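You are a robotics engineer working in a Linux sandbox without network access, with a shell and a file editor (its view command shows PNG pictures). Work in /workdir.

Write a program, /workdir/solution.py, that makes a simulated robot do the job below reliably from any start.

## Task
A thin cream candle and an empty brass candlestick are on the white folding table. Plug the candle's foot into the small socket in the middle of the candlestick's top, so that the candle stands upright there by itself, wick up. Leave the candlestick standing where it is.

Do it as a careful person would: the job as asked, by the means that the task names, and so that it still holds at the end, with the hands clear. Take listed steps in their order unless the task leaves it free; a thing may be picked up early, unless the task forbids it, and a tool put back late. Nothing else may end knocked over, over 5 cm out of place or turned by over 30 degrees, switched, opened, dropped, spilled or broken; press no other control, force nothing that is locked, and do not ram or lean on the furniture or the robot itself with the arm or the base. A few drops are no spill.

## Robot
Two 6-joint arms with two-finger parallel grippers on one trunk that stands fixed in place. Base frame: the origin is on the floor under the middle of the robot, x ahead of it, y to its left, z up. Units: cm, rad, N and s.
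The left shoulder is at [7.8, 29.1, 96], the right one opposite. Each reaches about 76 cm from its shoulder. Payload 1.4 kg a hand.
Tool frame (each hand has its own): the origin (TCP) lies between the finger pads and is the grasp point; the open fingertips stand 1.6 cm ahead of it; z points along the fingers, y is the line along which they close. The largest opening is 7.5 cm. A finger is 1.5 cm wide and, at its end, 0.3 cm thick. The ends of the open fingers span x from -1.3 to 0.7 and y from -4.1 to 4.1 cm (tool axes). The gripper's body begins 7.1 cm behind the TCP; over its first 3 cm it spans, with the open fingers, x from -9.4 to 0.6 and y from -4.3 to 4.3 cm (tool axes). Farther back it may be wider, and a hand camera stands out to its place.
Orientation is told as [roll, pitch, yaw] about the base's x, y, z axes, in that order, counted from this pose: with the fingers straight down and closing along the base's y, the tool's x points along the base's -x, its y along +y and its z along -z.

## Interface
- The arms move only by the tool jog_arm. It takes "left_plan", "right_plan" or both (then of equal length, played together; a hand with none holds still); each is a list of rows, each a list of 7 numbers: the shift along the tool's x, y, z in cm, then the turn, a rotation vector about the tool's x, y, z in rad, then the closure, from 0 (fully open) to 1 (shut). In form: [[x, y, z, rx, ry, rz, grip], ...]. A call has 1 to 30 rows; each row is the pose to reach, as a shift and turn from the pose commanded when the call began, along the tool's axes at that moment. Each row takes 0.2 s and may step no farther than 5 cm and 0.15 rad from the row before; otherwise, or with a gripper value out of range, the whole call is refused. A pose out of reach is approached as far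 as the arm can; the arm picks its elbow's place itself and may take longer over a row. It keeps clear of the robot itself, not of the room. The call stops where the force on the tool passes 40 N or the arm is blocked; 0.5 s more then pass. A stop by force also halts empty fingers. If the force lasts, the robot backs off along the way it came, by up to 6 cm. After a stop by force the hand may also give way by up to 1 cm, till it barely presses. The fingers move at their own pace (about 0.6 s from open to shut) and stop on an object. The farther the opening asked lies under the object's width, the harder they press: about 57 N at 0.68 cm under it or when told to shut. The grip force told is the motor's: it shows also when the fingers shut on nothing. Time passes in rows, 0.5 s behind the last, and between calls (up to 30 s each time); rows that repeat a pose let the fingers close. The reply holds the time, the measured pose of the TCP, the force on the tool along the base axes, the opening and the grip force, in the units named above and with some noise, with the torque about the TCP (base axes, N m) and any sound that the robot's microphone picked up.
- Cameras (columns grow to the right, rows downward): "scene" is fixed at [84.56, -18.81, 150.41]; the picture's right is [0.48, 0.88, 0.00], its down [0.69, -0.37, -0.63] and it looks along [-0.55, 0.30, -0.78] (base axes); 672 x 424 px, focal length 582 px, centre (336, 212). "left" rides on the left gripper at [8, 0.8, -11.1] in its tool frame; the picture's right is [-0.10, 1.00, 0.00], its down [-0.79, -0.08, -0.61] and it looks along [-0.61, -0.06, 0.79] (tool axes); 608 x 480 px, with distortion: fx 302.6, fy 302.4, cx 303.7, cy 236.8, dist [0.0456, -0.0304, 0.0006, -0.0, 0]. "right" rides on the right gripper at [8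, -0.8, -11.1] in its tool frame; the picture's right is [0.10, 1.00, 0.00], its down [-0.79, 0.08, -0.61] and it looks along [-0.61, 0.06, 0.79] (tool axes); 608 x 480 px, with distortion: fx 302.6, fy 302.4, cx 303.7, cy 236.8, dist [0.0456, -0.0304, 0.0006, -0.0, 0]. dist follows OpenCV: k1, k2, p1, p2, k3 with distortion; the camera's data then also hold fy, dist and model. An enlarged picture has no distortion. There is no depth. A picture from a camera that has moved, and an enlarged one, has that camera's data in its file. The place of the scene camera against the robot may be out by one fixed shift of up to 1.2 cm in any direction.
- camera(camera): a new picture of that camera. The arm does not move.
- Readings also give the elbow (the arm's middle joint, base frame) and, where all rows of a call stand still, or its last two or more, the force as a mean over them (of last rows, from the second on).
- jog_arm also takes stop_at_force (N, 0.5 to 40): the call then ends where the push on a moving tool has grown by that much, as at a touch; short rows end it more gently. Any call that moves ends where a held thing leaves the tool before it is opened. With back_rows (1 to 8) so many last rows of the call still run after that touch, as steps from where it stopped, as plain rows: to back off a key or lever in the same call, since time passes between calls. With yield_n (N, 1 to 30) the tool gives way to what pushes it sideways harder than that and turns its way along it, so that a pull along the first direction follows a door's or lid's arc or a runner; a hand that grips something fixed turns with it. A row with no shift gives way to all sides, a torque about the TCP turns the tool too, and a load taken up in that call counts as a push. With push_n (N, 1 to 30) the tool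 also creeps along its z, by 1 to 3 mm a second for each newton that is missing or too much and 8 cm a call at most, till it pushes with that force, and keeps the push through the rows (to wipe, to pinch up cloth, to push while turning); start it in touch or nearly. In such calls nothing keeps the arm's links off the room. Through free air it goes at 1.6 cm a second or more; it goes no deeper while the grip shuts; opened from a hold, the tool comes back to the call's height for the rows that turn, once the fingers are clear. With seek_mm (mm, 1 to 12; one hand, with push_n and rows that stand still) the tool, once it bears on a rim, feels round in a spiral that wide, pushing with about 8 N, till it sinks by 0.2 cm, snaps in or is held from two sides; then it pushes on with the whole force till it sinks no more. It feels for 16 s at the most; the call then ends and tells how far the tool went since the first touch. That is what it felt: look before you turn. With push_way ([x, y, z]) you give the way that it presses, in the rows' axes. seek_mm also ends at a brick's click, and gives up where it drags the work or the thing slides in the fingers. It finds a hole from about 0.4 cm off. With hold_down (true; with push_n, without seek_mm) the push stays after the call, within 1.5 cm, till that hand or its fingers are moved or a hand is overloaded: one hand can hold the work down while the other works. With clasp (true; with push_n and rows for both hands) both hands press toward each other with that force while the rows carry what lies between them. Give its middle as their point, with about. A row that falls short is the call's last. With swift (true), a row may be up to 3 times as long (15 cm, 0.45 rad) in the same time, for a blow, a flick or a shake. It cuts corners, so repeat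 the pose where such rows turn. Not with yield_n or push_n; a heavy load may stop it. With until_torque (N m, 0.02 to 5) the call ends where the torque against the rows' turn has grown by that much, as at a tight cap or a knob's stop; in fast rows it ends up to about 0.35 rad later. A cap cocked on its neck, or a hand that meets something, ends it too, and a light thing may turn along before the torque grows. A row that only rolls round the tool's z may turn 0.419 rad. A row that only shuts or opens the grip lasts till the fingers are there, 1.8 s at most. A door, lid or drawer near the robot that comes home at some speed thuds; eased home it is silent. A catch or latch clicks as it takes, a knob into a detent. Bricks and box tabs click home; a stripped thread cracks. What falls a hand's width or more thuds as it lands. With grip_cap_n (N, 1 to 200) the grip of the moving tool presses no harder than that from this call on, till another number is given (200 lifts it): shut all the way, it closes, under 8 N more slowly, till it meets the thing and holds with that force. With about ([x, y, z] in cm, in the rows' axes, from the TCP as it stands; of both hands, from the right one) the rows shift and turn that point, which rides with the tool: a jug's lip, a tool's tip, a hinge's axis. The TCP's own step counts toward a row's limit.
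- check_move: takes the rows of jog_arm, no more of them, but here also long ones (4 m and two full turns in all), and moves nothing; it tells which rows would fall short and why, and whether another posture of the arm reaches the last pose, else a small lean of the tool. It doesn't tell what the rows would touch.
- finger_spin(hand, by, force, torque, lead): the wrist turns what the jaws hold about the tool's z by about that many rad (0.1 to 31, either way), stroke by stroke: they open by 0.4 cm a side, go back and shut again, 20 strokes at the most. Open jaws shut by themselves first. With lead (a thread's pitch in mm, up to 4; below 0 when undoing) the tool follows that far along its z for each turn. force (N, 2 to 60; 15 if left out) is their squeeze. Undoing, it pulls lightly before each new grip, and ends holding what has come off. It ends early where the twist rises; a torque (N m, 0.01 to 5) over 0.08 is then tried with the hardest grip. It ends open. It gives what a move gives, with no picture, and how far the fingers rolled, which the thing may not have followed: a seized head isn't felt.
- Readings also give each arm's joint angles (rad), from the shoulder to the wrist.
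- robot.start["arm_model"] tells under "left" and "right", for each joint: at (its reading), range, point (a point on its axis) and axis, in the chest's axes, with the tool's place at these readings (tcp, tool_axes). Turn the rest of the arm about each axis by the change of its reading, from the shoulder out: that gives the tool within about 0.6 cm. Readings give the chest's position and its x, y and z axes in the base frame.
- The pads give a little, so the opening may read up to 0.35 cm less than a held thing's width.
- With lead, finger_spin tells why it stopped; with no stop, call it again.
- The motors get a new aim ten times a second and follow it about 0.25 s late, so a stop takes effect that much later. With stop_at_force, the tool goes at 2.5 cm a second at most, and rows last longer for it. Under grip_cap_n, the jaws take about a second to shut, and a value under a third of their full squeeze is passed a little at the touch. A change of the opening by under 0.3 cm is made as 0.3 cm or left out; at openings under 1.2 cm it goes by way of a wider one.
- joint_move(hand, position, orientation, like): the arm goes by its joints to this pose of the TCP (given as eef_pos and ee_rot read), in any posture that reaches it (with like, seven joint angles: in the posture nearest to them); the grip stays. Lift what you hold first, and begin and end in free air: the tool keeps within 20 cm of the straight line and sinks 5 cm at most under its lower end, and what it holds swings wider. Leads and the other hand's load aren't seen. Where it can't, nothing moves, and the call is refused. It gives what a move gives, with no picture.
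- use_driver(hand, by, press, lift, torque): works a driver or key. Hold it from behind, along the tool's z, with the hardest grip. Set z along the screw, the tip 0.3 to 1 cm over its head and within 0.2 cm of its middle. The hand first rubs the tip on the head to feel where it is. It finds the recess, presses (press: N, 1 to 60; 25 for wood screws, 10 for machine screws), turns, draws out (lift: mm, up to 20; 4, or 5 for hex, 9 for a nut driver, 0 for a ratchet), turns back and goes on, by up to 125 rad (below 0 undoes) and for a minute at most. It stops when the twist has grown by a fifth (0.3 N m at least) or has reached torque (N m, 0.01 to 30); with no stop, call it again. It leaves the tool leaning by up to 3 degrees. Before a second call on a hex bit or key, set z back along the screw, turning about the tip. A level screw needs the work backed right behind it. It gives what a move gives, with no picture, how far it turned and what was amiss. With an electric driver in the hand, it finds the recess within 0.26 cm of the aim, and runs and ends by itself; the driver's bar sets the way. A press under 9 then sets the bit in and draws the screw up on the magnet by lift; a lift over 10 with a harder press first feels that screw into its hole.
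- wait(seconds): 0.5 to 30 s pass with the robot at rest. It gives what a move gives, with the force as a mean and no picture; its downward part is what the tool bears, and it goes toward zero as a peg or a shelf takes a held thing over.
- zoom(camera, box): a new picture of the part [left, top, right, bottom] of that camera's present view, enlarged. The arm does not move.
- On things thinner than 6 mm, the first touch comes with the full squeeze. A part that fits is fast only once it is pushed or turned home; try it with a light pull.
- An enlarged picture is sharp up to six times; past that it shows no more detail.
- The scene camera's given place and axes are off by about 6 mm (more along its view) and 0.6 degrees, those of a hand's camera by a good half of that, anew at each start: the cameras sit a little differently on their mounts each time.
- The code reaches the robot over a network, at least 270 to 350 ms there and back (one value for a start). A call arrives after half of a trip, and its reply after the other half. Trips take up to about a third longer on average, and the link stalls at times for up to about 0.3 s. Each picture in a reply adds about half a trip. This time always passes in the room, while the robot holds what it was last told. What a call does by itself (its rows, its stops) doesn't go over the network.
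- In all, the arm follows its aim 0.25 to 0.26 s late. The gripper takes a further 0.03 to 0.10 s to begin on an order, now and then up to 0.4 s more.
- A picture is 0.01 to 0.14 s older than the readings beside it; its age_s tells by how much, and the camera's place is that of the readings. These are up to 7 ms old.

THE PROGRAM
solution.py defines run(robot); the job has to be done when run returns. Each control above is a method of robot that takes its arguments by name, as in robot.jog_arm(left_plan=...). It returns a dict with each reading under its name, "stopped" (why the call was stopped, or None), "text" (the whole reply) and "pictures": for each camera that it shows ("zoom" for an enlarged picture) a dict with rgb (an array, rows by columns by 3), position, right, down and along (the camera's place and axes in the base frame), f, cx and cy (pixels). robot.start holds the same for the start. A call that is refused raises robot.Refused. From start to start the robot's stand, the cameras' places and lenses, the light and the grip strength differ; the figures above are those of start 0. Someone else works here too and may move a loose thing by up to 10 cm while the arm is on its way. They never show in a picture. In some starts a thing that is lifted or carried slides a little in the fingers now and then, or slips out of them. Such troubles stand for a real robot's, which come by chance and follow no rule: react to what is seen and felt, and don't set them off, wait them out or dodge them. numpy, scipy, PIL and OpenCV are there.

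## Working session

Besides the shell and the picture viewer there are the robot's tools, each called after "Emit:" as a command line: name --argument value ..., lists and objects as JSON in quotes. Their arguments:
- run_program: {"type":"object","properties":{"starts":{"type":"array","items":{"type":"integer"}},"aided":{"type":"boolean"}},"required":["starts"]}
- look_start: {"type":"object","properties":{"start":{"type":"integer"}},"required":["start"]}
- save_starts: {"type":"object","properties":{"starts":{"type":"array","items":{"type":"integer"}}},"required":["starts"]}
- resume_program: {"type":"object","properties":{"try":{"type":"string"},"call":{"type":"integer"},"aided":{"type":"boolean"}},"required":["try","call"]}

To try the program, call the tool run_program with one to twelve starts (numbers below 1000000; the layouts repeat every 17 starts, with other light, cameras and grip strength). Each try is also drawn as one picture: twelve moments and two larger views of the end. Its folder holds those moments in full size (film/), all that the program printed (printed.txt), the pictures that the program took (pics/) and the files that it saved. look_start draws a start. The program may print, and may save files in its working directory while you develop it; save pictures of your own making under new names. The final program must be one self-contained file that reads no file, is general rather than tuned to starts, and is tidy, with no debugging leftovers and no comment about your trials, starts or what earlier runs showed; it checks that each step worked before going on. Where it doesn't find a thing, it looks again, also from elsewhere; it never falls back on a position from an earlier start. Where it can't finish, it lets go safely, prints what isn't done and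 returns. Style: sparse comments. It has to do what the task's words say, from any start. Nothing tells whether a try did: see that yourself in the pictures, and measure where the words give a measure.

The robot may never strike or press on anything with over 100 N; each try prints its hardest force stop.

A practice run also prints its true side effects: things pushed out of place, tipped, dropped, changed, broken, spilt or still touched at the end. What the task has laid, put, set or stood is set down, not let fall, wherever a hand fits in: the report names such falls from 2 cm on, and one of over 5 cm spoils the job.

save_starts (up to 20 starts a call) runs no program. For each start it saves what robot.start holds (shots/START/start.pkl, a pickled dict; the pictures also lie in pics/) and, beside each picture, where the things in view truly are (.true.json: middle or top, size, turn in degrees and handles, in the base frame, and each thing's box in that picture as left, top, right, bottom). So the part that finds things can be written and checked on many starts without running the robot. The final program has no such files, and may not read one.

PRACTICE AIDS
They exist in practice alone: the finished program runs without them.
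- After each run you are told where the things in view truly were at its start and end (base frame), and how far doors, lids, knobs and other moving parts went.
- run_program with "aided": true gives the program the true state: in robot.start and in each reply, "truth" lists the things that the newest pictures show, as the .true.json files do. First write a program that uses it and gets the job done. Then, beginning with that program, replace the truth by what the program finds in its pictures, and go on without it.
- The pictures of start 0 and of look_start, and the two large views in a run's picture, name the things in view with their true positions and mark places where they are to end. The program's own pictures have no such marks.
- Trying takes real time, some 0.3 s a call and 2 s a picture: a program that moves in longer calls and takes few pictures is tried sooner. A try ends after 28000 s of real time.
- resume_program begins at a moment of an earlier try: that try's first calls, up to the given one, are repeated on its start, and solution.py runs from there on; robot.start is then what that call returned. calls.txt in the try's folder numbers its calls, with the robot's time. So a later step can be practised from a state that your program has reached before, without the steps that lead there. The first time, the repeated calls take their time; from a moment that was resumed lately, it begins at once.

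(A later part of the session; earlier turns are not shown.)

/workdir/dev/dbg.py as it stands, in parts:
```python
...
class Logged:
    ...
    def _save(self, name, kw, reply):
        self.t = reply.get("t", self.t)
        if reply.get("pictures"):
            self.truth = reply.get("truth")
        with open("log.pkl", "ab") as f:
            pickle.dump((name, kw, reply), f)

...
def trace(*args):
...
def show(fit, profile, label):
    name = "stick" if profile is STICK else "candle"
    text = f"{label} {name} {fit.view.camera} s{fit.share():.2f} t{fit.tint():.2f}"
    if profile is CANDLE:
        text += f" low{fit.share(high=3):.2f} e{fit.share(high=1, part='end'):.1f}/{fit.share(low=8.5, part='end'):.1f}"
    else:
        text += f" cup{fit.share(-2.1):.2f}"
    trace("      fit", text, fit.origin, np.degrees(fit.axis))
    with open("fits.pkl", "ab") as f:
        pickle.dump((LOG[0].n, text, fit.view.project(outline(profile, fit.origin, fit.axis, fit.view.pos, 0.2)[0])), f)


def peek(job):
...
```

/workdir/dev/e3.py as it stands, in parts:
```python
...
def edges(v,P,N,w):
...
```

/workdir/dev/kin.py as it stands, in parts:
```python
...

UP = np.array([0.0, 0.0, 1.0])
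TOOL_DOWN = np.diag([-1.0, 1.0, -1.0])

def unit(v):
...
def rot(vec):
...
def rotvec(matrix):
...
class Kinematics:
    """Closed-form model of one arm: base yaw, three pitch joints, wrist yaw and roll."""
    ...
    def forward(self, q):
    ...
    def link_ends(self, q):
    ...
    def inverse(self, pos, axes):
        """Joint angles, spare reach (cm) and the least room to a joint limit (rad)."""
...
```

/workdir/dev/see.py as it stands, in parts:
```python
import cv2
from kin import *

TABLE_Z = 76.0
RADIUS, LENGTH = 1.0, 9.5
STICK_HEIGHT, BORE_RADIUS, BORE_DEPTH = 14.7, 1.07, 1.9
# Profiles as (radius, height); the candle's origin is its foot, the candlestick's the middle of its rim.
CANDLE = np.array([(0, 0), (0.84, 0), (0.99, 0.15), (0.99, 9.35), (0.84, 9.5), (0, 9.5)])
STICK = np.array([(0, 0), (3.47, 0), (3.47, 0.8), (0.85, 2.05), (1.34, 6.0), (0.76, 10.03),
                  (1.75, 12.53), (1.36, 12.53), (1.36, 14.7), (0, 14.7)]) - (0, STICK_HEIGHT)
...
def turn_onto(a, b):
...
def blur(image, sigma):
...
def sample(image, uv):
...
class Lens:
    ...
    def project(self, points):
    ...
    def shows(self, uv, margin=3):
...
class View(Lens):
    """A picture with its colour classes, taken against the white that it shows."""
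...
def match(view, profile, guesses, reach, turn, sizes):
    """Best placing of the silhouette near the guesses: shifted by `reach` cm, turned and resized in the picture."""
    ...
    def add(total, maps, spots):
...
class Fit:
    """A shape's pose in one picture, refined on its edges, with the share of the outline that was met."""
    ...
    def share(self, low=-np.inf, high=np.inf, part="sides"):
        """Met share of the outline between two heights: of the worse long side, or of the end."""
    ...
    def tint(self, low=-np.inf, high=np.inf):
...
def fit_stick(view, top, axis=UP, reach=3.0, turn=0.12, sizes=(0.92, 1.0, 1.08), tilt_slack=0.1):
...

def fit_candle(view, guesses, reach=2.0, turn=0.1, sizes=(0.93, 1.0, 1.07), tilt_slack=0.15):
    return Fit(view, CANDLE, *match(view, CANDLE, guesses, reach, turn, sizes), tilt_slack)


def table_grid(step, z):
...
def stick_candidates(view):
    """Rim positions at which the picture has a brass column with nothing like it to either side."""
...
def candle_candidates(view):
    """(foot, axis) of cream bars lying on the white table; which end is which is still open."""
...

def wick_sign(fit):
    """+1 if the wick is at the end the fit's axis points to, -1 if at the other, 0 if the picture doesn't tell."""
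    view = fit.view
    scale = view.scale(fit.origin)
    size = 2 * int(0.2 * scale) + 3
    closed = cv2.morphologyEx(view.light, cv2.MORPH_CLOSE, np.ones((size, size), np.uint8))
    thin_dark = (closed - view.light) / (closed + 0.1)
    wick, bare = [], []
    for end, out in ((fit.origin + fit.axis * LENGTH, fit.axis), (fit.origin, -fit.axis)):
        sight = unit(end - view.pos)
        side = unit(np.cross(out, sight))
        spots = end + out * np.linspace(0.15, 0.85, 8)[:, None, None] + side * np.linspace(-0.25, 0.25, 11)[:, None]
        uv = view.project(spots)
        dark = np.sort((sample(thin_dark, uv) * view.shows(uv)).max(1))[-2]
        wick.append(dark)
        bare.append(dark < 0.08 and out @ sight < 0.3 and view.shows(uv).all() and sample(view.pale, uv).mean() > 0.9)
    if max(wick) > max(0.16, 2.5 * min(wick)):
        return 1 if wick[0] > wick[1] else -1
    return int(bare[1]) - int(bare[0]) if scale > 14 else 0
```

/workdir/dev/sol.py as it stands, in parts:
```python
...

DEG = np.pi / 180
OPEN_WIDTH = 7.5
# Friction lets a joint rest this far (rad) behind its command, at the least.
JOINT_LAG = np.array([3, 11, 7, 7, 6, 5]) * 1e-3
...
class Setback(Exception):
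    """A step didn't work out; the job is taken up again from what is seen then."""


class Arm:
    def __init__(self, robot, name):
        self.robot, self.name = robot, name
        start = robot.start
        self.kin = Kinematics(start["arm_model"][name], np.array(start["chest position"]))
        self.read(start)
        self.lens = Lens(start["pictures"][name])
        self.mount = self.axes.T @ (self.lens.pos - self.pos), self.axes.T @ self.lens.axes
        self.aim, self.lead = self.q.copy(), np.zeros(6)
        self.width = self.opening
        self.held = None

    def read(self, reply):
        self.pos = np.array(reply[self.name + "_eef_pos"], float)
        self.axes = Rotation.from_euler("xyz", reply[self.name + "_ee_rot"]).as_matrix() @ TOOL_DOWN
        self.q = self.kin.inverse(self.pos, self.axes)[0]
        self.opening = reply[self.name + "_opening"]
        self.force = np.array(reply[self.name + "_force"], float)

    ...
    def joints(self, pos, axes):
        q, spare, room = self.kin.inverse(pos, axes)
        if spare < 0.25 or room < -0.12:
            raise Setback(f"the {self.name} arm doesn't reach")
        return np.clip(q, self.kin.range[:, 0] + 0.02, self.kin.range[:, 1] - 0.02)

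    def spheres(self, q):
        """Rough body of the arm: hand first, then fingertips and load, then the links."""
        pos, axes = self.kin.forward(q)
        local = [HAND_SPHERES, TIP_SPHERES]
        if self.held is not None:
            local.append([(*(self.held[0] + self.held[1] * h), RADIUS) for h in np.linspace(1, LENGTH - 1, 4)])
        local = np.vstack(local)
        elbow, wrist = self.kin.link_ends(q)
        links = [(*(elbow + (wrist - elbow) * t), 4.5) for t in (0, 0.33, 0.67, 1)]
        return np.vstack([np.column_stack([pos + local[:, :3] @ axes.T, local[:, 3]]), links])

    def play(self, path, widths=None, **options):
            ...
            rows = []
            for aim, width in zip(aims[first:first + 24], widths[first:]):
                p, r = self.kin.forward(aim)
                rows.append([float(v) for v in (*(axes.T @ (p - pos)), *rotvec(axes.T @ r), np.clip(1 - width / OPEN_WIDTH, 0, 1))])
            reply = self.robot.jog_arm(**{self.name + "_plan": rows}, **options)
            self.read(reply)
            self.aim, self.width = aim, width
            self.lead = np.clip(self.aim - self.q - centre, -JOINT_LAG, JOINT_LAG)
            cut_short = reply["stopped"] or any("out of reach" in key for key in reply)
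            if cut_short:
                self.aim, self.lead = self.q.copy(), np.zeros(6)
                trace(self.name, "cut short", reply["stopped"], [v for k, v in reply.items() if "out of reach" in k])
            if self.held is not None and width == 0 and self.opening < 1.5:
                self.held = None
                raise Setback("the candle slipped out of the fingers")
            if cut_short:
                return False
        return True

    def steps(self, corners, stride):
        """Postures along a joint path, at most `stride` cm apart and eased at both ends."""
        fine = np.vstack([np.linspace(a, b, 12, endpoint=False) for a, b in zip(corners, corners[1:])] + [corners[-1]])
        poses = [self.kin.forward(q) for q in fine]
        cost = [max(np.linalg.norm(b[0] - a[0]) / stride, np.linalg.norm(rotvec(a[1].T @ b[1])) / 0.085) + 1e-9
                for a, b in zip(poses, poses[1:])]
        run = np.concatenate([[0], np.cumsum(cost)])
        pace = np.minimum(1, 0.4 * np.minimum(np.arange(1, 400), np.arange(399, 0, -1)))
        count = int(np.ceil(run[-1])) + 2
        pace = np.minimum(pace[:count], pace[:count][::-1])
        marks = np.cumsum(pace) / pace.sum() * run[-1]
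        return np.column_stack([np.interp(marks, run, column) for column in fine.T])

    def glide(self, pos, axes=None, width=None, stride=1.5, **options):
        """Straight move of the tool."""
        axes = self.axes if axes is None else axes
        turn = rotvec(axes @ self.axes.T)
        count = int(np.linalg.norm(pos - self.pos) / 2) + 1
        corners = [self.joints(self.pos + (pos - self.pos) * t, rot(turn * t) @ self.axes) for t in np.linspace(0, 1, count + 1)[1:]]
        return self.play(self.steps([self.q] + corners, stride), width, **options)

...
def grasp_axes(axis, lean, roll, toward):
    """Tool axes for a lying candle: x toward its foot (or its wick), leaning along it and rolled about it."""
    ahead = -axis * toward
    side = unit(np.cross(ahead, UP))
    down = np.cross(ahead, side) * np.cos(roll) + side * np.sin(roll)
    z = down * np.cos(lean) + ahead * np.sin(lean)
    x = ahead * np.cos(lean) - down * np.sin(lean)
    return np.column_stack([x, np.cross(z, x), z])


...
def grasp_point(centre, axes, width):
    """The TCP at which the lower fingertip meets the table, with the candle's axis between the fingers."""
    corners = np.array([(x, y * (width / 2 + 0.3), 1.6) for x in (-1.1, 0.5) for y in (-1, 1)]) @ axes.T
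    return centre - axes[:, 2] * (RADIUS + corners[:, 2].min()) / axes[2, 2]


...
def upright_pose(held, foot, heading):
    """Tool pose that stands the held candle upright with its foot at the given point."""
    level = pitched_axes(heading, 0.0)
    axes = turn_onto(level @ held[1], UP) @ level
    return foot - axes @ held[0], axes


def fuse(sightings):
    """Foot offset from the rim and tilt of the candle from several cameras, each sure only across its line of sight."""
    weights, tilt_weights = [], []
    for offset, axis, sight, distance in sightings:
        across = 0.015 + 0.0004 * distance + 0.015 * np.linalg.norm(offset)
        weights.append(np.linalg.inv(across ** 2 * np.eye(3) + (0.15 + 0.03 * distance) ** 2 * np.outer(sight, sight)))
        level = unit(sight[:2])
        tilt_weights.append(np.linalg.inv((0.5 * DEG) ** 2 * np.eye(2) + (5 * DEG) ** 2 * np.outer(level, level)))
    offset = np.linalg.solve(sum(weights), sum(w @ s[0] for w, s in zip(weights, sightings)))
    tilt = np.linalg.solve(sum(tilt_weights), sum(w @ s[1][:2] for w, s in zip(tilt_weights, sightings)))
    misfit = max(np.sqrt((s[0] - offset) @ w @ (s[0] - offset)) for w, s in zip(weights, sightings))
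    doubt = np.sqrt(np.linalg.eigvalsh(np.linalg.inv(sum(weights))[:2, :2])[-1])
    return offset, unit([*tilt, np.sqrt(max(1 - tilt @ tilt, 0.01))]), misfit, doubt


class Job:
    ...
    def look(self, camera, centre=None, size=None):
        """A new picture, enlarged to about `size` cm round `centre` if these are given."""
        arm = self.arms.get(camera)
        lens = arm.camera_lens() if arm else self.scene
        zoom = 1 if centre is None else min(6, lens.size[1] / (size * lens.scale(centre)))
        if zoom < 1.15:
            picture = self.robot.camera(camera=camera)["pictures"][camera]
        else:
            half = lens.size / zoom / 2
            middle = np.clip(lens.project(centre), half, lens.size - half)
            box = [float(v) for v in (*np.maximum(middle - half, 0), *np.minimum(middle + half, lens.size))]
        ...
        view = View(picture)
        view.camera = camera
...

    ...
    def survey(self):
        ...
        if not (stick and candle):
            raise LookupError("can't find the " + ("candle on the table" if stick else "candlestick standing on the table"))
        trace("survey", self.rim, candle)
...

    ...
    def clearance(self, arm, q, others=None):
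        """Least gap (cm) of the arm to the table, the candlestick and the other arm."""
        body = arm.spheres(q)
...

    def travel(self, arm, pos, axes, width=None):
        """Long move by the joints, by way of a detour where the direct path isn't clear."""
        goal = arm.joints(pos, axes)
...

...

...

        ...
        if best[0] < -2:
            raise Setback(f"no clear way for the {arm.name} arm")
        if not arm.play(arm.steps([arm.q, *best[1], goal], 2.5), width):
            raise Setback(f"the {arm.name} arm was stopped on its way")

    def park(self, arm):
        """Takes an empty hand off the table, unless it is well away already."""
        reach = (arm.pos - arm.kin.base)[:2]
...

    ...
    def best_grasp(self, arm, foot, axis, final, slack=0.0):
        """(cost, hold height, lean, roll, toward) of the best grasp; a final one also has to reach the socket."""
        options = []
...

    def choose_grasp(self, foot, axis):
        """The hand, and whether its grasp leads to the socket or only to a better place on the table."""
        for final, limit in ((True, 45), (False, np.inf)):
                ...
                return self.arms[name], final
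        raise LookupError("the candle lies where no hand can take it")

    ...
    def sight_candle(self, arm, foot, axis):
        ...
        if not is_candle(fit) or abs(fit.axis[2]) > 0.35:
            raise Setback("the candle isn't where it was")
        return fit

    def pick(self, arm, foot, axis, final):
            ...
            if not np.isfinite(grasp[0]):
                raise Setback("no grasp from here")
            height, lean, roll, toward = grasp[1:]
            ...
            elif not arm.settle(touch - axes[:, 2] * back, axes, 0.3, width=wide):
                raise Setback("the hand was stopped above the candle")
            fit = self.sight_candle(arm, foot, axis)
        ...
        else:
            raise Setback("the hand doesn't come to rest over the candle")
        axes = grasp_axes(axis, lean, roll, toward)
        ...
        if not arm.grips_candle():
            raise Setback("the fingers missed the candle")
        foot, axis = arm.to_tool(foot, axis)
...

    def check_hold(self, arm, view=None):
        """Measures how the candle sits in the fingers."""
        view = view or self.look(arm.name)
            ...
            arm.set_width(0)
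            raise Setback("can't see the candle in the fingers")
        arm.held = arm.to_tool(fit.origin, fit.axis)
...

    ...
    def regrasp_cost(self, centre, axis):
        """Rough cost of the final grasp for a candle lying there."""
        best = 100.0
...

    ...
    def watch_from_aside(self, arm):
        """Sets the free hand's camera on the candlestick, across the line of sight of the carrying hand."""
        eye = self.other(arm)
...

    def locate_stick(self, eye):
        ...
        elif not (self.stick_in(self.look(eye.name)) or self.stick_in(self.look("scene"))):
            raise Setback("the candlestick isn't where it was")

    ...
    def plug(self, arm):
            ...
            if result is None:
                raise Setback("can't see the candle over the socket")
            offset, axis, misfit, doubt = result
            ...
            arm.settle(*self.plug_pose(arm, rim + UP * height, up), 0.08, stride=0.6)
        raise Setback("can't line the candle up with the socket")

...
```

```bash
cd /workdir/dev; cp act.py act_v1.py; cp see.py see_v1.py
python3 - <<'EOF'
import re
s=open('see.py').read()
s=s.replace("STICK_HEIGHT, BORE_RADIUS, BORE_DEPTH = 14.7, 1.07, 1.9","STICK_HEIGHT, SOCKET_DEPTH = 14.7, 2.15")
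s=s.replace("""STICK = np.array([(0, 0), (3.47, 0)""","""CANDLE_TOP = np.vstack([(0.99, 3.0), CANDLE[3:]])
STICK = np.array([(0, 0), (3.47, 0)""")
s=s.replace("""def fit_candle(view, guesses, reach=2.0, turn=0.1, sizes=(0.93, 1.0, 1.07), tilt_slack=0.15):
    return Fit(view, CANDLE, *match(view, CANDLE, guesses, reach, turn, sizes), tilt_slack)
""","""def fit_candle(view, guesses, reach=2.0, turn=0.1, sizes=(0.93, 1.0, 1.07), tilt_slack=0.15, profile=CANDLE):
    return Fit(view, profile, *match(view, profile, guesses, reach, turn, sizes), tilt_slack)


def is_stick(fit):
    return fit.share() > 0.5 and fit.tint() > 0.5 and fit.axis[2] > np.cos(12 * DEG)


def is_candle(fit):
    ends = fit.share(high=1, part="end"), fit.share(low=LENGTH - 1, part="end")
    return fit.share() > 0.6 and fit.tint() > 0.5 and max(ends) > 0.5


def shows_foot(fit):
    return fit.share(high=3) > 0.55 and fit.share(high=1, part="end") > 0.45 and fit.tint(high=3) > 0.35


def shows_top(fit):
    return fit.share(low=LENGTH - 3) > 0.55 and fit.share(low=LENGTH - 1, part="end") > 0.45 and fit.tint(low=LENGTH - 3) > 0.35
""")
i=s.index("def wick_sign")
s=s[:i]+'''def end_marks(fit):
    """For the candle's top and its foot: how plainly a thin dark wick sticks out, and whether the end is seen to be bare."""
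    view = fit.view
    scale = view.scale(fit.origin)
    size = 2 * int(0.2 * scale) + 3
    closed = cv2.morphologyEx(view.light, cv2.MORPH_CLOSE, np.ones((size, size), np.uint8))
    thin_dark = (closed - view.light) / (closed + 0.1)
    wick, bare = [], []
    for end, out in ((fit.origin + fit.axis * LENGTH, fit.axis), (fit.origin, -fit.axis)):
        sight = unit(end - view.pos)
        side = unit(np.cross(out, sight))
        spots = end + out * np.linspace(0.15, 0.85, 8)[:, None, None] + side * np.linspace(-0.25, 0.25, 11)[:, None]
        uv = view.project(spots)
        wick.append(np.sort((sample(thin_dark, uv) * view.shows(uv)).max(1))[-2])
        in_sight = scale > 14 and out @ sight < 0.3 and view.shows(uv).all() and sample(view.pale, uv).mean() > 0.9
        bare.append(in_sight and wick[-1] < WICK_MARK / 2)
    return wick, bare


def wick_sign(fit):
    """+1 if the wick is at the end the fit's axis points to, -1 if at the other, 0 if the picture doesn't tell."""
    wick, bare = end_marks(fit)
    if max(wick) > max(WICK_MARK, 2.5 * min(wick)):
        return 1 if wick[0] > wick[1] else -1
    return int(bare[1]) - int(bare[0])


def relate(candle, stick):
    """Foot offset, axis, line of sight and distance, counted from the candlestick's rim and its upright."""
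    upright = turn_onto(stick.axis, UP)
    sight = stick.origin - stick.view.pos
    return upright @ (candle.origin - stick.origin), upright @ candle.axis, upright @ unit(sight), np.linalg.norm(sight)


def fuse(sightings):
    """Foot offset and axis of the candle from several cameras, each sure only across its line of sight."""
    weights, tilt_weights = [], []
    for offset, axis, sight, distance in sightings:
        across = 0.015 + 0.0004 * distance + 0.015 * np.linalg.norm(offset)
        weights.append(np.linalg.inv(across ** 2 * np.eye(3) + (0.15 + 0.03 * distance) ** 2 * np.outer(sight, sight)))
        level = unit(sight[:2])
        tilt_weights.append(np.linalg.inv((0.5 * DEG) ** 2 * np.eye(2) + (5 * DEG) ** 2 * np.outer(level, level)))
    offset = np.linalg.solve(sum(weights), sum(w @ s[0] for w, s in zip(weights, sightings)))
    tilt = np.linalg.solve(sum(tilt_weights), sum(w @ s[1][:2] for w, s in zip(tilt_weights, sightings)))
    misfit = max(np.sqrt((s[0] - offset) @ w @ (s[0] - offset)) for w, s in zip(weights, sightings))
    doubt = np.sqrt(np.linalg.eigvalsh(np.linalg.inv(sum(weights))[:2, :2])[-1])
    return offset, unit([*tilt, np.sqrt(max(1 - tilt @ tilt, 0.01))]), misfit, doubt


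def depth_in_socket(stick):
    """How deep a candle that stands upright on the candlestick is set, by the height of its top; None if there is none."""
    view = stick.view
    candle = fit_candle(view, [(stick.origin - stick.axis * SOCKET_DEPTH / 2, stick.axis)], 2.0, 0.07, (0.95, 1.0, 1.05), 0.04, CANDLE_TOP)
    show(candle, CANDLE_TOP, "top")
    if not shows_top(candle):
        return None
    upright = turn_onto(stick.axis, UP)
    eye = upright @ (view.pos - stick.origin)
    ray = upright @ (candle.origin + candle.axis * LENGTH - view.pos)
    top = eye - ray * (eye[:2] @ ray[:2]) / (ray[:2] @ ray[:2])
    trace("   top", view.camera, top, end_marks(candle)[0])
    return LENGTH - top[2] if np.linalg.norm(top[:2]) < 0.8 else None
'''
s=s.replace("TABLE_Z = 76.0\n","TABLE_Z = 76.0\nWICK_MARK = 0.16\n")
s=s.replace("from kin import *\n","from kin import *\nfrom dbg0 import *\n")
open('see.py','w').write(s)
k=open('kin.py').read()
k=k.replace("UP = np.array([0.0, 0.0, 1.0])\n","DEG = np.pi / 180\nUP = np.array([0.0, 0.0, 1.0])\n")
open('kin.py','w').write(k)
open('dbg0.py','w').write("def trace(*a): pass\ndef show(*a): pass\ndef peek(*a): pass\n")
EOF
cat > act.py <<'EOF'
import itertools
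from see import *

OPEN_WIDTH = 7.5
HOLD_HEIGHT = 4.3
# Friction lets a joint rest this far (rad) behind its command, at the least.
JOINT_LAG = np.array([3, 11, 7, 7, 6, 5]) * 1e-3
# The hand's outline as spheres (x, y, z, radius) in its tool frame.
HAND_SPHERES = np.array(
    [(8, 0, -11.1, 2.6), (3.5, 0, -12.5, 1.5), (-4.4, 0, -13, 3.6), (-4.4, 0, -18.5, 4.0)]
    + [(x, y, -8.6, 2.0) for x in (-7.6, -4.4, -1.2) for y in (-3.6, 0, 3.6)]
    + [(x, y, z, 1.4) for x, z in ((-0.7, -4.8), (-4.2, -4.8), (-1.2, -2.2)) for y in (-2.6, 2.6)])
TIP_SPHERES = np.array([(-0.3, y, 0.6, 1.0) for y in (-2.2, 2.2)])


class Setback(Exception):
    """A step didn't work out; the job is taken up again from what is seen then."""


class BadHold(Setback):
    """The candle has to be laid down and taken anew."""


class DeadEnd(Exception):
    """The job can't be finished."""


class Arm:
    def __init__(self, robot, name):
        self.robot, self.name = robot, name
        start = robot.start
        self.kin = Kinematics(start["arm_model"][name], np.array(start["chest position"]))
        self.read(start)
        self.lens = Lens(start["pictures"][name])
        self.mount = self.axes.T @ (self.lens.pos - self.pos), self.axes.T @ self.lens.axes
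        self.aim, self.lead = self.q.copy(), np.zeros(6)
        self.width = self.opening
        self.held = None

    def read(self, reply):
        self.pos = np.array(reply[self.name + "_eef_pos"], float)
        self.axes = Rotation.from_euler("xyz", reply[self.name + "_ee_rot"]).as_matrix() @ TOOL_DOWN
        self.q = self.kin.inverse(self.pos, self.axes)[0]
        self.opening = reply[self.name + "_opening"]

    def read_camera(self, lens):
        self.axes = lens.axes @ self.mount[1].T
        self.pos = lens.pos - self.axes @ self.mount[0]
        self.q = self.kin.inverse(self.pos, self.axes)[0]

    def camera_lens(self):
        self.lens.pos, self.lens.axes = self.pos + self.axes @ self.mount[0], self.axes @ self.mount[1]
        return self.lens

    def to_tool(self, foot, axis):
        return self.axes.T @ (foot - self.pos), self.axes.T @ axis

    def candle(self):
        return self.pos + self.axes @ self.held[0], self.axes @ self.held[1]

    def joints(self, pos, axes):
        q, spare, room = self.kin.inverse(pos, axes)
        if spare < 0.25 or room < -0.12:
            raise Setback(f"the {self.name} arm doesn't reach")
        return np.clip(q, self.kin.range[:, 0] + 0.02, self.kin.range[:, 1] - 0.02)

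    def spheres(self, q):
        """Rough body of the arm: hand first, then fingertips and load, then the links."""
        pos, axes = self.kin.forward(q)
        local = [HAND_SPHERES, TIP_SPHERES]
        if self.held is not None:
            local.append([(*(self.held[0] + self.held[1] * h), RADIUS) for h in np.linspace(1, LENGTH - 1, 4)])
        local = np.vstack(local)
        elbow, wrist = self.kin.link_ends(q)
        links = [(*(elbow + (wrist - elbow) * t), 4.5) for t in (0, 0.33, 0.67, 1)]
        return np.vstack([np.column_stack([pos + local[:, :3] @ axes.T, local[:, 3]]), links])

    def play(self, path, widths=None):
        """One row for each posture, each joint commanded ahead by the lag of its friction; false if cut short."""
        widths = np.broadcast_to(self.width if widths is None else widths, len(path))
        sag = self.aim - self.q - self.lead
        if np.abs(path[-1] - self.q).max() > 0.3:
            sag = np.clip(sag, -0.004, 0.004)
        aims, last, lead = [], self.q.copy(), self.lead
        for q in path:
            moves = np.abs(q - last) > 1e-3
            lead = np.where(moves, np.sign(q - last) * JOINT_LAG, lead)
            last = np.where(moves, q, last)
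            aims.append(np.clip(q + sag + lead, self.kin.range[:, 0] + 0.005, self.kin.range[:, 1] - 0.005))
            aims[-1][2] = max(aims[-1][2], self.kin.zero[2] + 0.12)
        for first in range(0, len(aims), 24):
            pos, axes = self.kin.forward(self.aim)
            rows = []
            for aim, width in zip(aims[first:first + 24], widths[first:]):
                p, r = self.kin.forward(aim)
                closure = np.clip(1 - width / OPEN_WIDTH, 0, 1)
                rows.append([float(v) for v in (*(axes.T @ (p - pos)), *rotvec(axes.T @ r), closure)])
            reply = self.robot.jog_arm(**{self.name + "_plan": rows})
            self.read(reply)
            self.aim, self.width = aim, width
            self.lead = np.clip(self.aim - self.q - sag, -JOINT_LAG, JOINT_LAG)
            cut_short = reply["stopped"] or any("out of reach" in key for key in reply)
            if cut_short:
                self.aim, self.lead = self.q.copy(), np.zeros(6)
                trace(self.name, "cut short", reply["stopped"], [v for k, v in reply.items() if "out of reach" in k])
            if self.held is not None and width == 0 and self.opening < 1.5:
                self.held = None
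                raise Setback("the candle slipped out of the fingers")
            if cut_short:
                return False
        return True

    def steps(self, corners, stride):
        """Postures along a joint path, at most `stride` cm apart and eased at both ends."""
        fine = np.vstack([np.linspace(a, b, 12, endpoint=False) for a, b in zip(corners, corners[1:])] + [corners[-1]])
        poses = [self.kin.forward(q) for q in fine]
        rows = [max(np.linalg.norm(b[0] - a[0]) / stride, np.linalg.norm(rotvec(a[1].T @ b[1])) / 0.085) + 1e-9
                for a, b in zip(poses, poses[1:])]
        along = np.concatenate([[0], np.cumsum(rows)])
        number = np.arange(1, int(np.ceil(along[-1])) + 3)
        pace = np.minimum(1, 0.4 * np.minimum(number, number[::-1]))
        marks = np.cumsum(pace) / pace.sum() * along[-1]
        return np.column_stack([np.interp(marks, along, column) for column in fine.T])

    def glide(self, pos, axes=None, width=None, stride=1.5):
        """Straight move of the tool."""
        turn = np.zeros(3) if axes is None else rotvec(axes @ self.axes.T)
        shares = np.linspace(0, 1, int(np.linalg.norm(pos - self.pos) / 2) + 2)[1:]
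        corners = [self.joints(self.pos + (pos - self.pos) * t, rot(turn * t) @ self.axes) for t in shares]
        return self.play(self.steps([self.q] + corners, stride), width)

    def settle(self, pos, axes, within, width=None, stride=1.5):
        for _ in range(3):
            arrived = self.glide(pos, axes, width, stride)
            if not arrived or np.linalg.norm(self.pos - pos) < within:
                break
        return arrived

    def back_off(self, shift):
        """Moves by `shift`, and toward the shoulder as well where the arm is too short for that."""
        inward = unit((self.kin.base - self.pos) * (1, 1, 0))
        spare = self.kin.inverse(self.pos + shift, self.axes)[1]
        self.glide(self.pos + shift + inward * 1.3 * max(0, 0.6 - spare), stride=1.0)

    def set_width(self, width):
        self.play([self.q] * 3, width)


def level_way(heading):
    return np.array([np.cos(heading), np.sin(heading), 0.0])


def heading_to(arm, point):
    return np.arctan2(point[1] - arm.kin.base[1], point[0] - arm.kin.base[0])


def pitched_axes(heading, pitch):
    out = level_way(heading)
    z, x = out * np.cos(pitch) - UP * np.sin(pitch), -UP * np.cos(pitch) - out * np.sin(pitch)
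    return np.column_stack([x, np.cross(z, x), z])


def grasp_axes(axis, lean, roll, toward):
    """Tool axes for a lying candle: x toward its foot (or its wick), leaning along it and rolled about it."""
    ahead = -axis * toward
    side = unit(np.cross(ahead, UP))
    down = np.cross(ahead, side) * np.cos(roll) + side * np.sin(roll)
    z = down * np.cos(lean) + ahead * np.sin(lean)
    x = ahead * np.cos(lean) - down * np.sin(lean)
    return np.column_stack([x, np.cross(z, x), z])


def grasp_point(centre, axes, width):
    """The TCP at which the lower fingertip meets the table, with the candle's axis between the fingers."""
    corners = np.array([(x, y * (width / 2 + 0.3), 1.6) for x in (-1.1, 0.5) for y in (-1, 1)]) @ axes.T
    return centre - axes[:, 2] * (RADIUS + corners[:, 2].min()) / axes[2, 2]


def planned_hold(height, lean=0.0):
    """Foot and axis of the candle in the tool frame after a grasp at this height above its foot."""
    turn = rot([0, -lean, 0])
    return turn @ (height, 0, 0.9), turn @ (-1, 0, 0)


def upright_pose(held, foot, heading):
    """Tool pose that stands the held candle upright with its foot at the given point."""
    level = pitched_axes(heading, 0.0)
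    axes = turn_onto(level @ held[1], UP) @ level
    return foot - axes @ held[0], axes


class Job:
    def __init__(self, robot):
        self.robot = robot
        self.arms = {name: Arm(robot, name) for name in ("right", "left")}
        self.scene = Lens(robot.start["pictures"]["scene"])
        self.ground = table_grid(1.0, TABLE_Z)
        self.table_votes = np.zeros(self.ground.shape[:2])
        self.rim = None
        self.seen_rim = {}
        self.wick_way = np.zeros(3)
        self.pick_pose = None
        self.plug_tries = 0
        self.plugged = False
        self.short_arms = set()

    def other(self, arm):
        return self.arms["left" if arm.name == "right" else "right"]

    def carrier(self):
        return next((arm for arm in self.arms.values() if arm.held is not None), None)

    # Looking

    def look(self, camera, centre=None, size=None):
        """A new picture, enlarged to about `size` cm round `centre` if these are given."""
        arm = self.arms.get(camera)
        lens = arm.camera_lens() if arm else self.scene
        zoom = 1 if centre is None else min(6, lens.size[1] / (size * lens.scale(centre)))
        if zoom < 1.15:
            picture = self.robot.camera(camera=camera)["pictures"][camera]
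        else:
            half = lens.size / zoom / 2
            middle = np.clip(lens.project(centre), half, lens.size - half)
            box = [float(v) for v in (*np.maximum(middle - half, 0), *np.minimum(middle + half, lens.size))]
            picture = self.robot.zoom(camera=camera, box=box)["pictures"]["zoom"]
        view = View(picture)
        view.camera = camera
        if arm:
            arm.read_camera(view)
        return view

    def note_table(self, view):
        uv = view.project(self.ground)
        near = np.linalg.norm(self.ground - view.pos, axis=2) < (200 if view.camera == "scene" else 32)
        self.table_votes += (sample(view.pale, uv) - 3 * sample(view.floor, uv)) * view.shows(uv) * near

    def stick_near(self, camera, top):
        fit = fit_stick(self.look(camera, top - UP * 5, 26), top, reach=4, sizes=(0.86, 0.93, 1.0, 1.07, 1.15))
        show(fit, STICK, "find")
        return fit if is_stick(fit) else None

    def stick_in(self, view):
        return next(filter(None, (self.stick_near(view.camera, top) for top in stick_candidates(view))), None)

    def note_stick(self, fit):
        """Takes the rim's place from a fit; the known height and the upright stand correct the camera's errors."""
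        camera = fit.view.camera
        self.seen_rim[camera] = fit.origin, fit.axis
        height = TABLE_Z + STICK_HEIGHT
        if camera == "scene":
            ray = fit.origin - fit.view.pos
            rim = fit.origin + 0.5 * ray * (height - fit.origin[2]) / ray[2]
        else:
            pivot = self.arms[camera].pos
            rim = pivot + turn_onto(fit.axis, UP) @ (fit.origin - pivot)
        self.rim = np.array([*rim[:2], height])

    def stick_moved(self, camera):
        """Looks whether the candlestick has left the place where this resting camera saw it, and notes the new one."""
        before = self.seen_rim[camera][0] if camera in self.seen_rim else self.rim
        fit = self.stick_near(camera, before) or self.stick_in(self.look(camera))
        if fit is None:
            return False
        sight = unit(before - fit.view.pos)
        shift = fit.origin - before
        moved = np.linalg.norm(shift - 0.7 * sight * (shift @ sight)) > (0.8 if camera in self.seen_rim else 3.0)
        if moved:
            trace("stick moved", camera, before, fit.origin)
            self.seen_rim.clear()
            self.note_stick(fit)
        self.seen_rim[camera] = fit.origin, fit.axis
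        return moved

    def candle_in(self, view):
        """Foot and axis of the lying candle, and whether the picture tells its wick end; None if it isn't seen."""
        for foot, axis in candle_candidates(view):
            close = self.look(view.camera, foot + axis * LENGTH / 2, 15)
            fit = fit_candle(close, [(foot, axis)], 2.0, 0.17, (0.85, 0.92, 1.0, 1.08, 1.17), 0.05)
            show(fit, CANDLE, "find")
            if is_candle(fit):
                ray = fit.origin + fit.axis * LENGTH / 2 - close.pos
                centre = close.pos + ray * (0.5 + 0.5 * (TABLE_Z + RADIUS - close.pos[2]) / ray[2])
                centre[2] = TABLE_Z + RADIUS
                sign = wick_sign(fit)
                axis = unit(fit.axis * (1, 1, 0)) * (sign or np.sign(fit.axis @ self.wick_way) or 1)
                return centre - axis * LENGTH / 2, axis, sign != 0
        return None

    def views(self):
        """Pictures of the table: from the scene camera, then from the free hands at one place after another."""
        for swing, out in ((0, 30), (-20, 34), (20, 34), (0, 42), (-40, 34), (40, 34)):
            view = self.look("scene")
            self.note_table(view)
            yield view
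            for arm in self.arms.values():
                if arm.held is None:
                    heading = heading_to(arm, (60, 0)) + swing * DEG * np.sign(-arm.kin.base[1])
                    place = arm.kin.base + out * level_way(heading)
                    try:
                        self.park(self.other(arm))
                        self.travel(arm, np.array([*place[:2], TABLE_Z + 29]), pitched_axes(heading, 57 * DEG), OPEN_WIDTH)
                    except Setback:
                        continue
                    yield self.look(arm.name)

    def survey(self):
        """Finds the candlestick and gives the lying candle's foot and axis, or None if it stands in the socket."""
        stick = candle = None
        for count, view in enumerate(self.views()):
            fit = self.stick_in(view) if stick is None or candle is None else None
            if fit:
                stick = fit
                self.note_stick(fit)
            if not (candle and candle[2]):
                candle = self.candle_in(view) or candle
            if stick and candle and (candle[2] or count >= 2):
                trace("survey", self.rim, candle)
                self.plugged = False
                return candle[:2]
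            if fit and not candle and self.is_seated([view.camera]):
                self.plugged = True
                return None
        if stick and candle:
            return candle[:2]
        raise DeadEnd("can't find the " + ("candle on the table" if stick else "candlestick standing on the table"))

    def find_stick(self):
        fit = next(filter(None, map(self.stick_in, self.views())), None)
        if fit is None:
            raise DeadEnd("can't find the candlestick standing on the table")
        self.note_stick(fit)

    # Moving

    def clearance(self, arm, q, others=None):
        """Least gap (cm) of the arm to the table, the candlestick and the other arm."""
        body = arm.spheres(q)
        hand = body[:len(HAND_SPHERES)]
        gaps = [(hand[:, 2] - hand[:, 3]).min() - TABLE_Z, (body[:, 2] - body[:, 3]).min() - TABLE_Z + 3]
        if self.rim is not None:
            aside = np.linalg.norm(body[:, :2] - self.rim[:2], axis=1)
            for radius, top in ((1.8, self.rim[2] + LENGTH * self.plugged), (3.6, TABLE_Z + 1.5)):
                gaps.append((np.hypot(np.maximum(aside - radius, 0), np.maximum(body[:, 2] - top, 0)) - body[:, 3]).min())
        if others is not None:
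            apart = np.linalg.norm(body[:, None, :3] - others[:, :3], axis=2) - body[:, 3:] - others[:, 3]
            gaps.append(apart.min() - 2)
        return min(gaps)

    def travel(self, arm, pos, axes, width=None):
        """Long move by the joints, by way of a detour where the direct path isn't clear."""
        goal = arm.joints(pos, axes)
        others = self.other(arm).spheres(self.other(arm).q)
        ends = [min(3.0, self.clearance(arm, q, others) - 0.3) for q in (arm.q, goal)]

        def margin(corners):
            fine = np.vstack([np.linspace(a, b, 10) for a, b in zip(corners, corners[1:])])
            wanted = np.interp(np.linspace(0, 1, len(fine)), (0, 0.3, 0.7, 1), (ends[0], 3, 3, ends[1]))
            return min(self.clearance(arm, q, others) - w for q, w in zip(fine, wanted))

        def aside(q, back, rise):
            p, r = arm.kin.forward(q)
            q, spare, room = arm.kin.inverse(p + UP * rise - back * unit((p - arm.kin.base) * (1, 1, 0)), r)
            return [q] if spare > 0.5 and room > 0.02 else []

        shifts = ((0, 5), (5, 5), (8, 0), (3, 10), (10, 10), (15, 5), (8, 18), (16, 18))
        routes = [[]] + [aside((arm.q + goal) / 2, *s) for s in shifts] + [aside(arm.q, *s) + aside(goal, *s) for s in shifts]
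        best = None
        for route in routes:
            score = margin([arm.q, *route, goal])
            if best is None or score > best[0]:
                best = score, route
            if score >= 0:
                break
        trace("travel", arm.name, pos, best[0], len(best[1]), ends)
        if best[0] < -2 or ends[1] < 0:
            raise Setback(f"no clear way for the {arm.name} arm")
        self.seen_rim.pop(arm.name, None)
        if not arm.play(arm.steps([arm.q, *best[1], goal], 2.5), width):
            raise Setback(f"the {arm.name} arm was stopped on its way")

    def park(self, arm):
        """Takes an empty hand off the table, unless it is well away already."""
        reach = (arm.pos - arm.kin.base)[:2]
        inward = reach[1] * np.sign(-arm.kin.base[1])
        if arm.held is None and (np.linalg.norm(reach) > 37 or inward > 22):
            heading = 0.3 * heading_to(arm, (60, 0))
            place = arm.kin.base + 30 * level_way(heading)
            self.travel(arm, np.array([*place[:2], TABLE_Z + 27]), pitched_axes(heading, 60 * DEG))

    # Planning

    def strain(self, arm, pos, axes, spare_wanted):
        """How near the pose is to the arm's limits (infinite where it can't be taken), and its posture."""
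        q, spare, room = arm.kin.inverse(pos, axes)
        if spare < spare_wanted or room < 0.0:
            return np.inf, q
        return 3 * max(0, spare_wanted + 2 - spare) + 40 * max(0, 0.15 - room), q

    def socket_strain(self, arm, held, spare_wanted=1.5):
        if arm.name in self.short_arms:
            return np.inf
        heading = heading_to(arm, self.rim)
        return max(self.strain(arm, *upright_pose(held, self.rim + UP * h, heading), spare_wanted)[0] for h in (-2, 2))

    def best_grasp(self, arm, foot, axis, final, slack=0.0):
        """(cost, hold height, lean, roll, toward) of the best grasp; a final one also has to reach the socket."""
        options = []
        ways = [(HOLD_HEIGHT, 1)] if final else [(h, t) for h in (LENGTH / 2, 2.5, LENGTH - 2.5) for t in (1, -1)]
        for (height, toward), lean in itertools.product(ways, (-15, -7, 0, 7, 14) if final else (-35, -25, -12, 0, 12, 24)):
            base = 0.3 * abs(lean - 4)
            base += self.socket_strain(arm, planned_hold(height, lean * DEG), 1.5 - slack) if final else 3 * abs(height - LENGTH / 2)
            for roll in range(-36, 37, 4) if np.isfinite(base) else ():
                axes = grasp_axes(axis, lean * DEG, roll * DEG, toward)
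                strain, q = self.strain(arm, grasp_point(foot + axis * height, axes, 2.0), axes, 1.5 - slack)
                cost = base + strain + 0.3 * abs(roll) + 0.015 * roll ** 2 + 2 * max(0, abs(roll) - 28)
                if np.isfinite(cost):
                    options.append((cost, q, (height, lean * DEG, roll * DEG, toward)))
        best = (np.inf,)
        for cost, q, grasp in sorted(options, key=lambda o: o[0]):
            if cost >= best[0]:
                break
            gap = self.clearance(arm, q)
            if gap > 0.8 - slack:
                best = min(best, (cost + 5 * max(0, 2.8 - gap), *grasp))
        return best

    def choose_grasp(self, foot, axis):
        """The hand, and whether its grasp leads to the socket or only to a better place on the table."""
        for final, limit in ((True, 45), (False, np.inf)):
            cost, name = min((self.best_grasp(arm, foot, axis, final)[0], name) for name, arm in self.arms.items())
            trace("grasp", final, name, cost)
            if cost < limit:
                return self.arms[name], final
        raise DeadEnd("the candle lies where no hand can take it")

    # Picking up and laying down

    def sight_candle(self, arm, foot, axis):
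        view = self.look(arm.name)
        self.note_table(view)
        fit = fit_candle(view, [(foot, axis)], 2.5, 0.14)
        for foot, found in () if is_candle(fit) else candle_candidates(view)[:2]:
            if found @ axis < 0:
                foot, found = foot + found * LENGTH, -found
            fit = fit_candle(view, [(foot, found)], 2.0, 0.17, (0.85, 0.92, 1.0, 1.08, 1.17))
            if is_candle(fit):
                break
        show(fit, CANDLE, "sight")
        if not is_candle(fit) or abs(fit.axis[2]) > 0.35:
            raise Setback("the candle isn't where it was")
        return fit.origin, fit.axis

    def hover(self, arm, foot, axis, final):
        """Brings the hand over the candle, until candle, wick end and grasp are confirmed from there."""
        for _ in range(5):
            cost, *grasp = self.best_grasp(arm, foot, axis, final, 0.8)
            if not np.isfinite(cost):
                raise Setback("no grasp from here")
            axes = grasp_axes(axis, *grasp[1:])
            self.travel(arm, grasp_point(foot + axis * grasp[0], axes, 4.0) - axes[:, 2] * 8, axes, OPEN_WIDTH)
            moved = self.stick_moved("scene")
            foot, axis = self.sight_candle(arm, foot, axis)
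            if wick_sign(Fit(self.look(arm.name, foot + axis * LENGTH / 2, 12.5), CANDLE, foot, axis)) < 0:
                foot, axis = foot + axis * LENGTH, -axis
            self.wick_way = axis
            cost, *grasp = self.best_grasp(arm, foot, axis, final, 0.8)
            trace("hover", cost, grasp, foot, axis)
            if np.isfinite(cost) and not moved:
                axes = grasp_axes(axis, *grasp[1:])
                aside = arm.axes.T @ (foot + axis * grasp[0] - arm.pos)
                if np.linalg.norm(aside[:2]) < 3.5 and np.linalg.norm(rotvec(axes @ arm.axes.T)) < 0.35:
                    return foot, axis, grasp
        raise Setback("the hand doesn't come to rest over the candle")

    def pick(self, arm, foot, axis, final):
        self.park(self.other(arm))
        foot, axis, (height, *angles) = self.hover(arm, foot, axis, final)
        for back in (2.6, 0.7, 0.7, 0.7):
            axes = grasp_axes(axis, *angles)
            if not arm.settle(grasp_point(foot + axis * height, axes, 4.0) - axes[:, 2] * back, axes, 0.3, 4.0):
                raise Setback("the hand was stopped above the candle")
            before = foot, axis
            foot, axis = self.sight_candle(arm, foot, axis)
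            trace("pick", back, foot, axis, arm.to_tool(foot + axis * height, axis)[0])
            if np.linalg.norm(foot - before[0]) + 5 * np.linalg.norm(axis - before[1]) > 2:
                raise Setback("the candle has moved")
            if back < 1 and abs(arm.to_tool(foot + axis * height, axis)[0][1]) < 0.45:
                break
        else:
            raise Setback("the fingers don't come round the candle")
        # The fingers narrow as they sink, so that the lower tip stays on the table.
        axes = grasp_axes(axis, *angles)
        widths = np.array([4.0, 4.0, 3.4, 2.9, 2.5, 2.2, 2.0])
        points = [grasp_point(foot + axis * height, axes, w) - UP * 0.45 for w in widths]
        points[0] = (arm.pos + points[0]) / 2
        arm.play(np.repeat([arm.joints(p, axes) for p in points], 2, axis=0), np.repeat(widths, 2))
        arm.set_width(0)
        if not 1.5 < arm.opening < 2.4:
            raise Setback("the fingers missed the candle")
        foot, axis = arm.to_tool(foot, axis)
        arm.held = foot * (1, 0, 1), unit(axis * (1, 0, 1))
        self.pick_pose, self.plug_tries = (arm.pos, arm.axes), 0
        arm.back_off(UP * 3.5 - arm.axes[:, 2])
        fit = self.check_hold(arm)
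        trace("marks", end_marks(fit))
        if final and end_marks(fit)[0][1] > WICK_MARK:
            arm.held = arm.held[0] + arm.held[1] * LENGTH, -arm.held[1]
            raise BadHold("the candle is held wick down")

    def check_hold(self, arm, view=None):
        """Measures how the candle sits in the fingers."""
        view = view or self.look(arm.name)
        foot, axis = arm.candle()
        fit = fit_candle(view, [(foot, axis)], 0.8, 0.04, (0.97, 1.0, 1.03))
        if not (shows_foot(fit) or shows_top(fit)):
            pads = foot + axis * ((arm.pos - foot) @ axis)
            turns = [rot(arm.axes[:, 1] * a * DEG) for a in (0, -10, 10, -20, 20, -32, 32)]
            fit = fit_candle(view, [(pads + r @ (foot - pads), r @ axis) for r in turns], 3.0, 0.07, (0.9, 0.95, 1.0, 1.05))
        show(fit, CANDLE, "hold")
        if not (shows_foot(fit) or shows_top(fit)):
            arm.set_width(0)
            raise Setback("can't see the candle in the fingers")
        arm.held = arm.to_tool(fit.origin, fit.axis)
        trace("held", arm.held, "depth", arm.held[0][2] - arm.held[1][2] * arm.held[0][0] / arm.held[1][0], arm.opening)
        return fit

    def free_spots(self):
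        """Places for the candle's middle off the candlestick, and how far each is inside the table's edges."""
        inside = cv2.distanceTransform((blur(self.table_votes, 1) > -0.3).astype(np.uint8), cv2.DIST_L2, 3)
        known = blur(self.table_votes > 0.4, 2.5)
        away = np.linalg.norm(self.ground[..., :2] - self.rim[:2], axis=2)
        good = (inside > 5.5) & (known > 0.8) & (away > 9)
        good[1::2] = good[:, 1::2] = False
        return self.ground[good] + UP * RADIUS, inside[good]

    def regrasp_cost(self, centre, axis, socket_strains):
        """Rough cost of the final grasp for a candle lying there."""
        costs = [100.0]
        for arm, base in socket_strains:
            for roll in (0, -10, 10, -18, 18, -26, 26) if np.isfinite(base) else ():
                axes = grasp_axes(axis, 0, roll * DEG, 1)
                costs.append(base + self.strain(arm, centre - axes[:, 2], axes, 2.0)[0] + 0.3 * abs(roll) + 0.015 * roll ** 2)
        return min(costs)

    def laying_pose(self, arm):
        """A pose that lays the held candle where a hand can take it to the socket, or as near to that as this hand can."""
        middle = arm.held[0] + arm.held[1] * LENGTH / 2
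        here = arm.pos + arm.axes @ middle
        toward = -np.sign(arm.held[1][0])
        level = turn_onto(arm.held[1], np.array([-toward, 0, 0]))
        socket_strains = [(a, self.socket_strain(a, planned_hold(HOLD_HEIGHT))) for a in self.arms.values()]
        options = []
        for (centre, edge), angle in itertools.product(zip(*self.free_spots()), np.arange(0, 360, 20) * DEG):
            axis, way = level_way(angle), np.linalg.norm((centre - here)[:2])
            for roll in (0, -12, 12, -22, 22, -30, 30) if way < 24 and edge > 5.5 + 3 * abs(axis[0]) else ():
                axes = grasp_axes(axis, 0, roll * DEG, toward) @ level
                strain, q = self.strain(arm, centre - axes @ middle, axes, 1.5)
                if np.isfinite(strain):
                    cost = 0.5 * strain + 0.008 * roll ** 2 + 0.3 * way + 1.5 * max(0, 10 - edge)
                    options.append((cost + self.regrasp_cost(centre, axis, socket_strains), q))
                    break
        options.sort(key=lambda o: o[0])
        trace("lay", len(options), [o[0] for o in options[:3]])
        return next((arm.kin.forward(q) for _, q in options if self.clearance(arm, q) > 2.2), self.pick_pose)

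    def lay_down(self, arm):
        pos, axes = self.laying_pose(arm)
        self.park(self.other(arm))
        self.travel(arm, pos + UP * 3.5 + unit((arm.kin.base - pos) * (1, 1, 0)), axes)
        arm.glide(pos + UP * 1.0, axes)
        for _ in range(7):
            before = arm.pos[2]
            arm.glide(np.array([*pos[:2], before - 0.7]), axes, stride=0.4)
            trace("lower", before - arm.pos[2], arm.pos[2] - pos[2])
            if before - arm.pos[2] < 0.2:
                break
        else:
            raise Setback("the candle doesn't meet the table")
        self.wick_way, arm.held = arm.candle()[1], None
        widths = np.array([2.0, 2.3, 2.6, 2.9, 3.2, 3.2])
        arm.play([arm.joints(arm.pos + UP * abs(axes[2, 1]) * (w - 2) / 2, arm.axes) for w in widths], widths)
        peek(self)
        arm.back_off(-arm.axes[:, 2] * 8)
        self.park(arm)

    # Plugging in

    def watch_from_aside(self, arm):
        """Sets the free hand's camera on the candlestick, across the line of sight of the carrying hand."""
        eye = self.other(arm)
        heading = heading_to(arm, self.rim)
        at_socket = arm.kin.inverse(*upright_pose(arm.held, self.rim, heading))[0]
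        others = np.vstack([arm.spheres(at_socket), arm.spheres(arm.q)])
        options = []
        for swing, distance in itertools.product((-24, -12, 0, 12, 24), (31, 35, 39, 44)):
            angle = heading_to(eye, self.rim) + swing * DEG
            axes = pitched_axes(angle, 38 * DEG)
            pos = self.rim + UP * 6 - distance * level_way(angle) - axes @ eye.mount[0]
            strain, q = self.strain(eye, pos, axes, 1.0)
            if np.isfinite(strain) and self.clearance(eye, q, others) > 3:
                options.append((strain + 0.5 * distance + 0.1 * abs(swing) - 40 * abs(np.sin(angle - heading)), pos, axes))
        if not options:
            self.park(eye)
            return
        self.travel(eye, *min(options, key=lambda o: o[0])[1:], OPEN_WIDTH)
        fit = self.stick_near(eye.name, self.rim) or self.stick_in(self.look(eye.name))
        if fit is None:
            raise Setback("the candlestick isn't where it was")
        self.note_stick(fit)

    def sighting(self, camera, offset, axis, reach):
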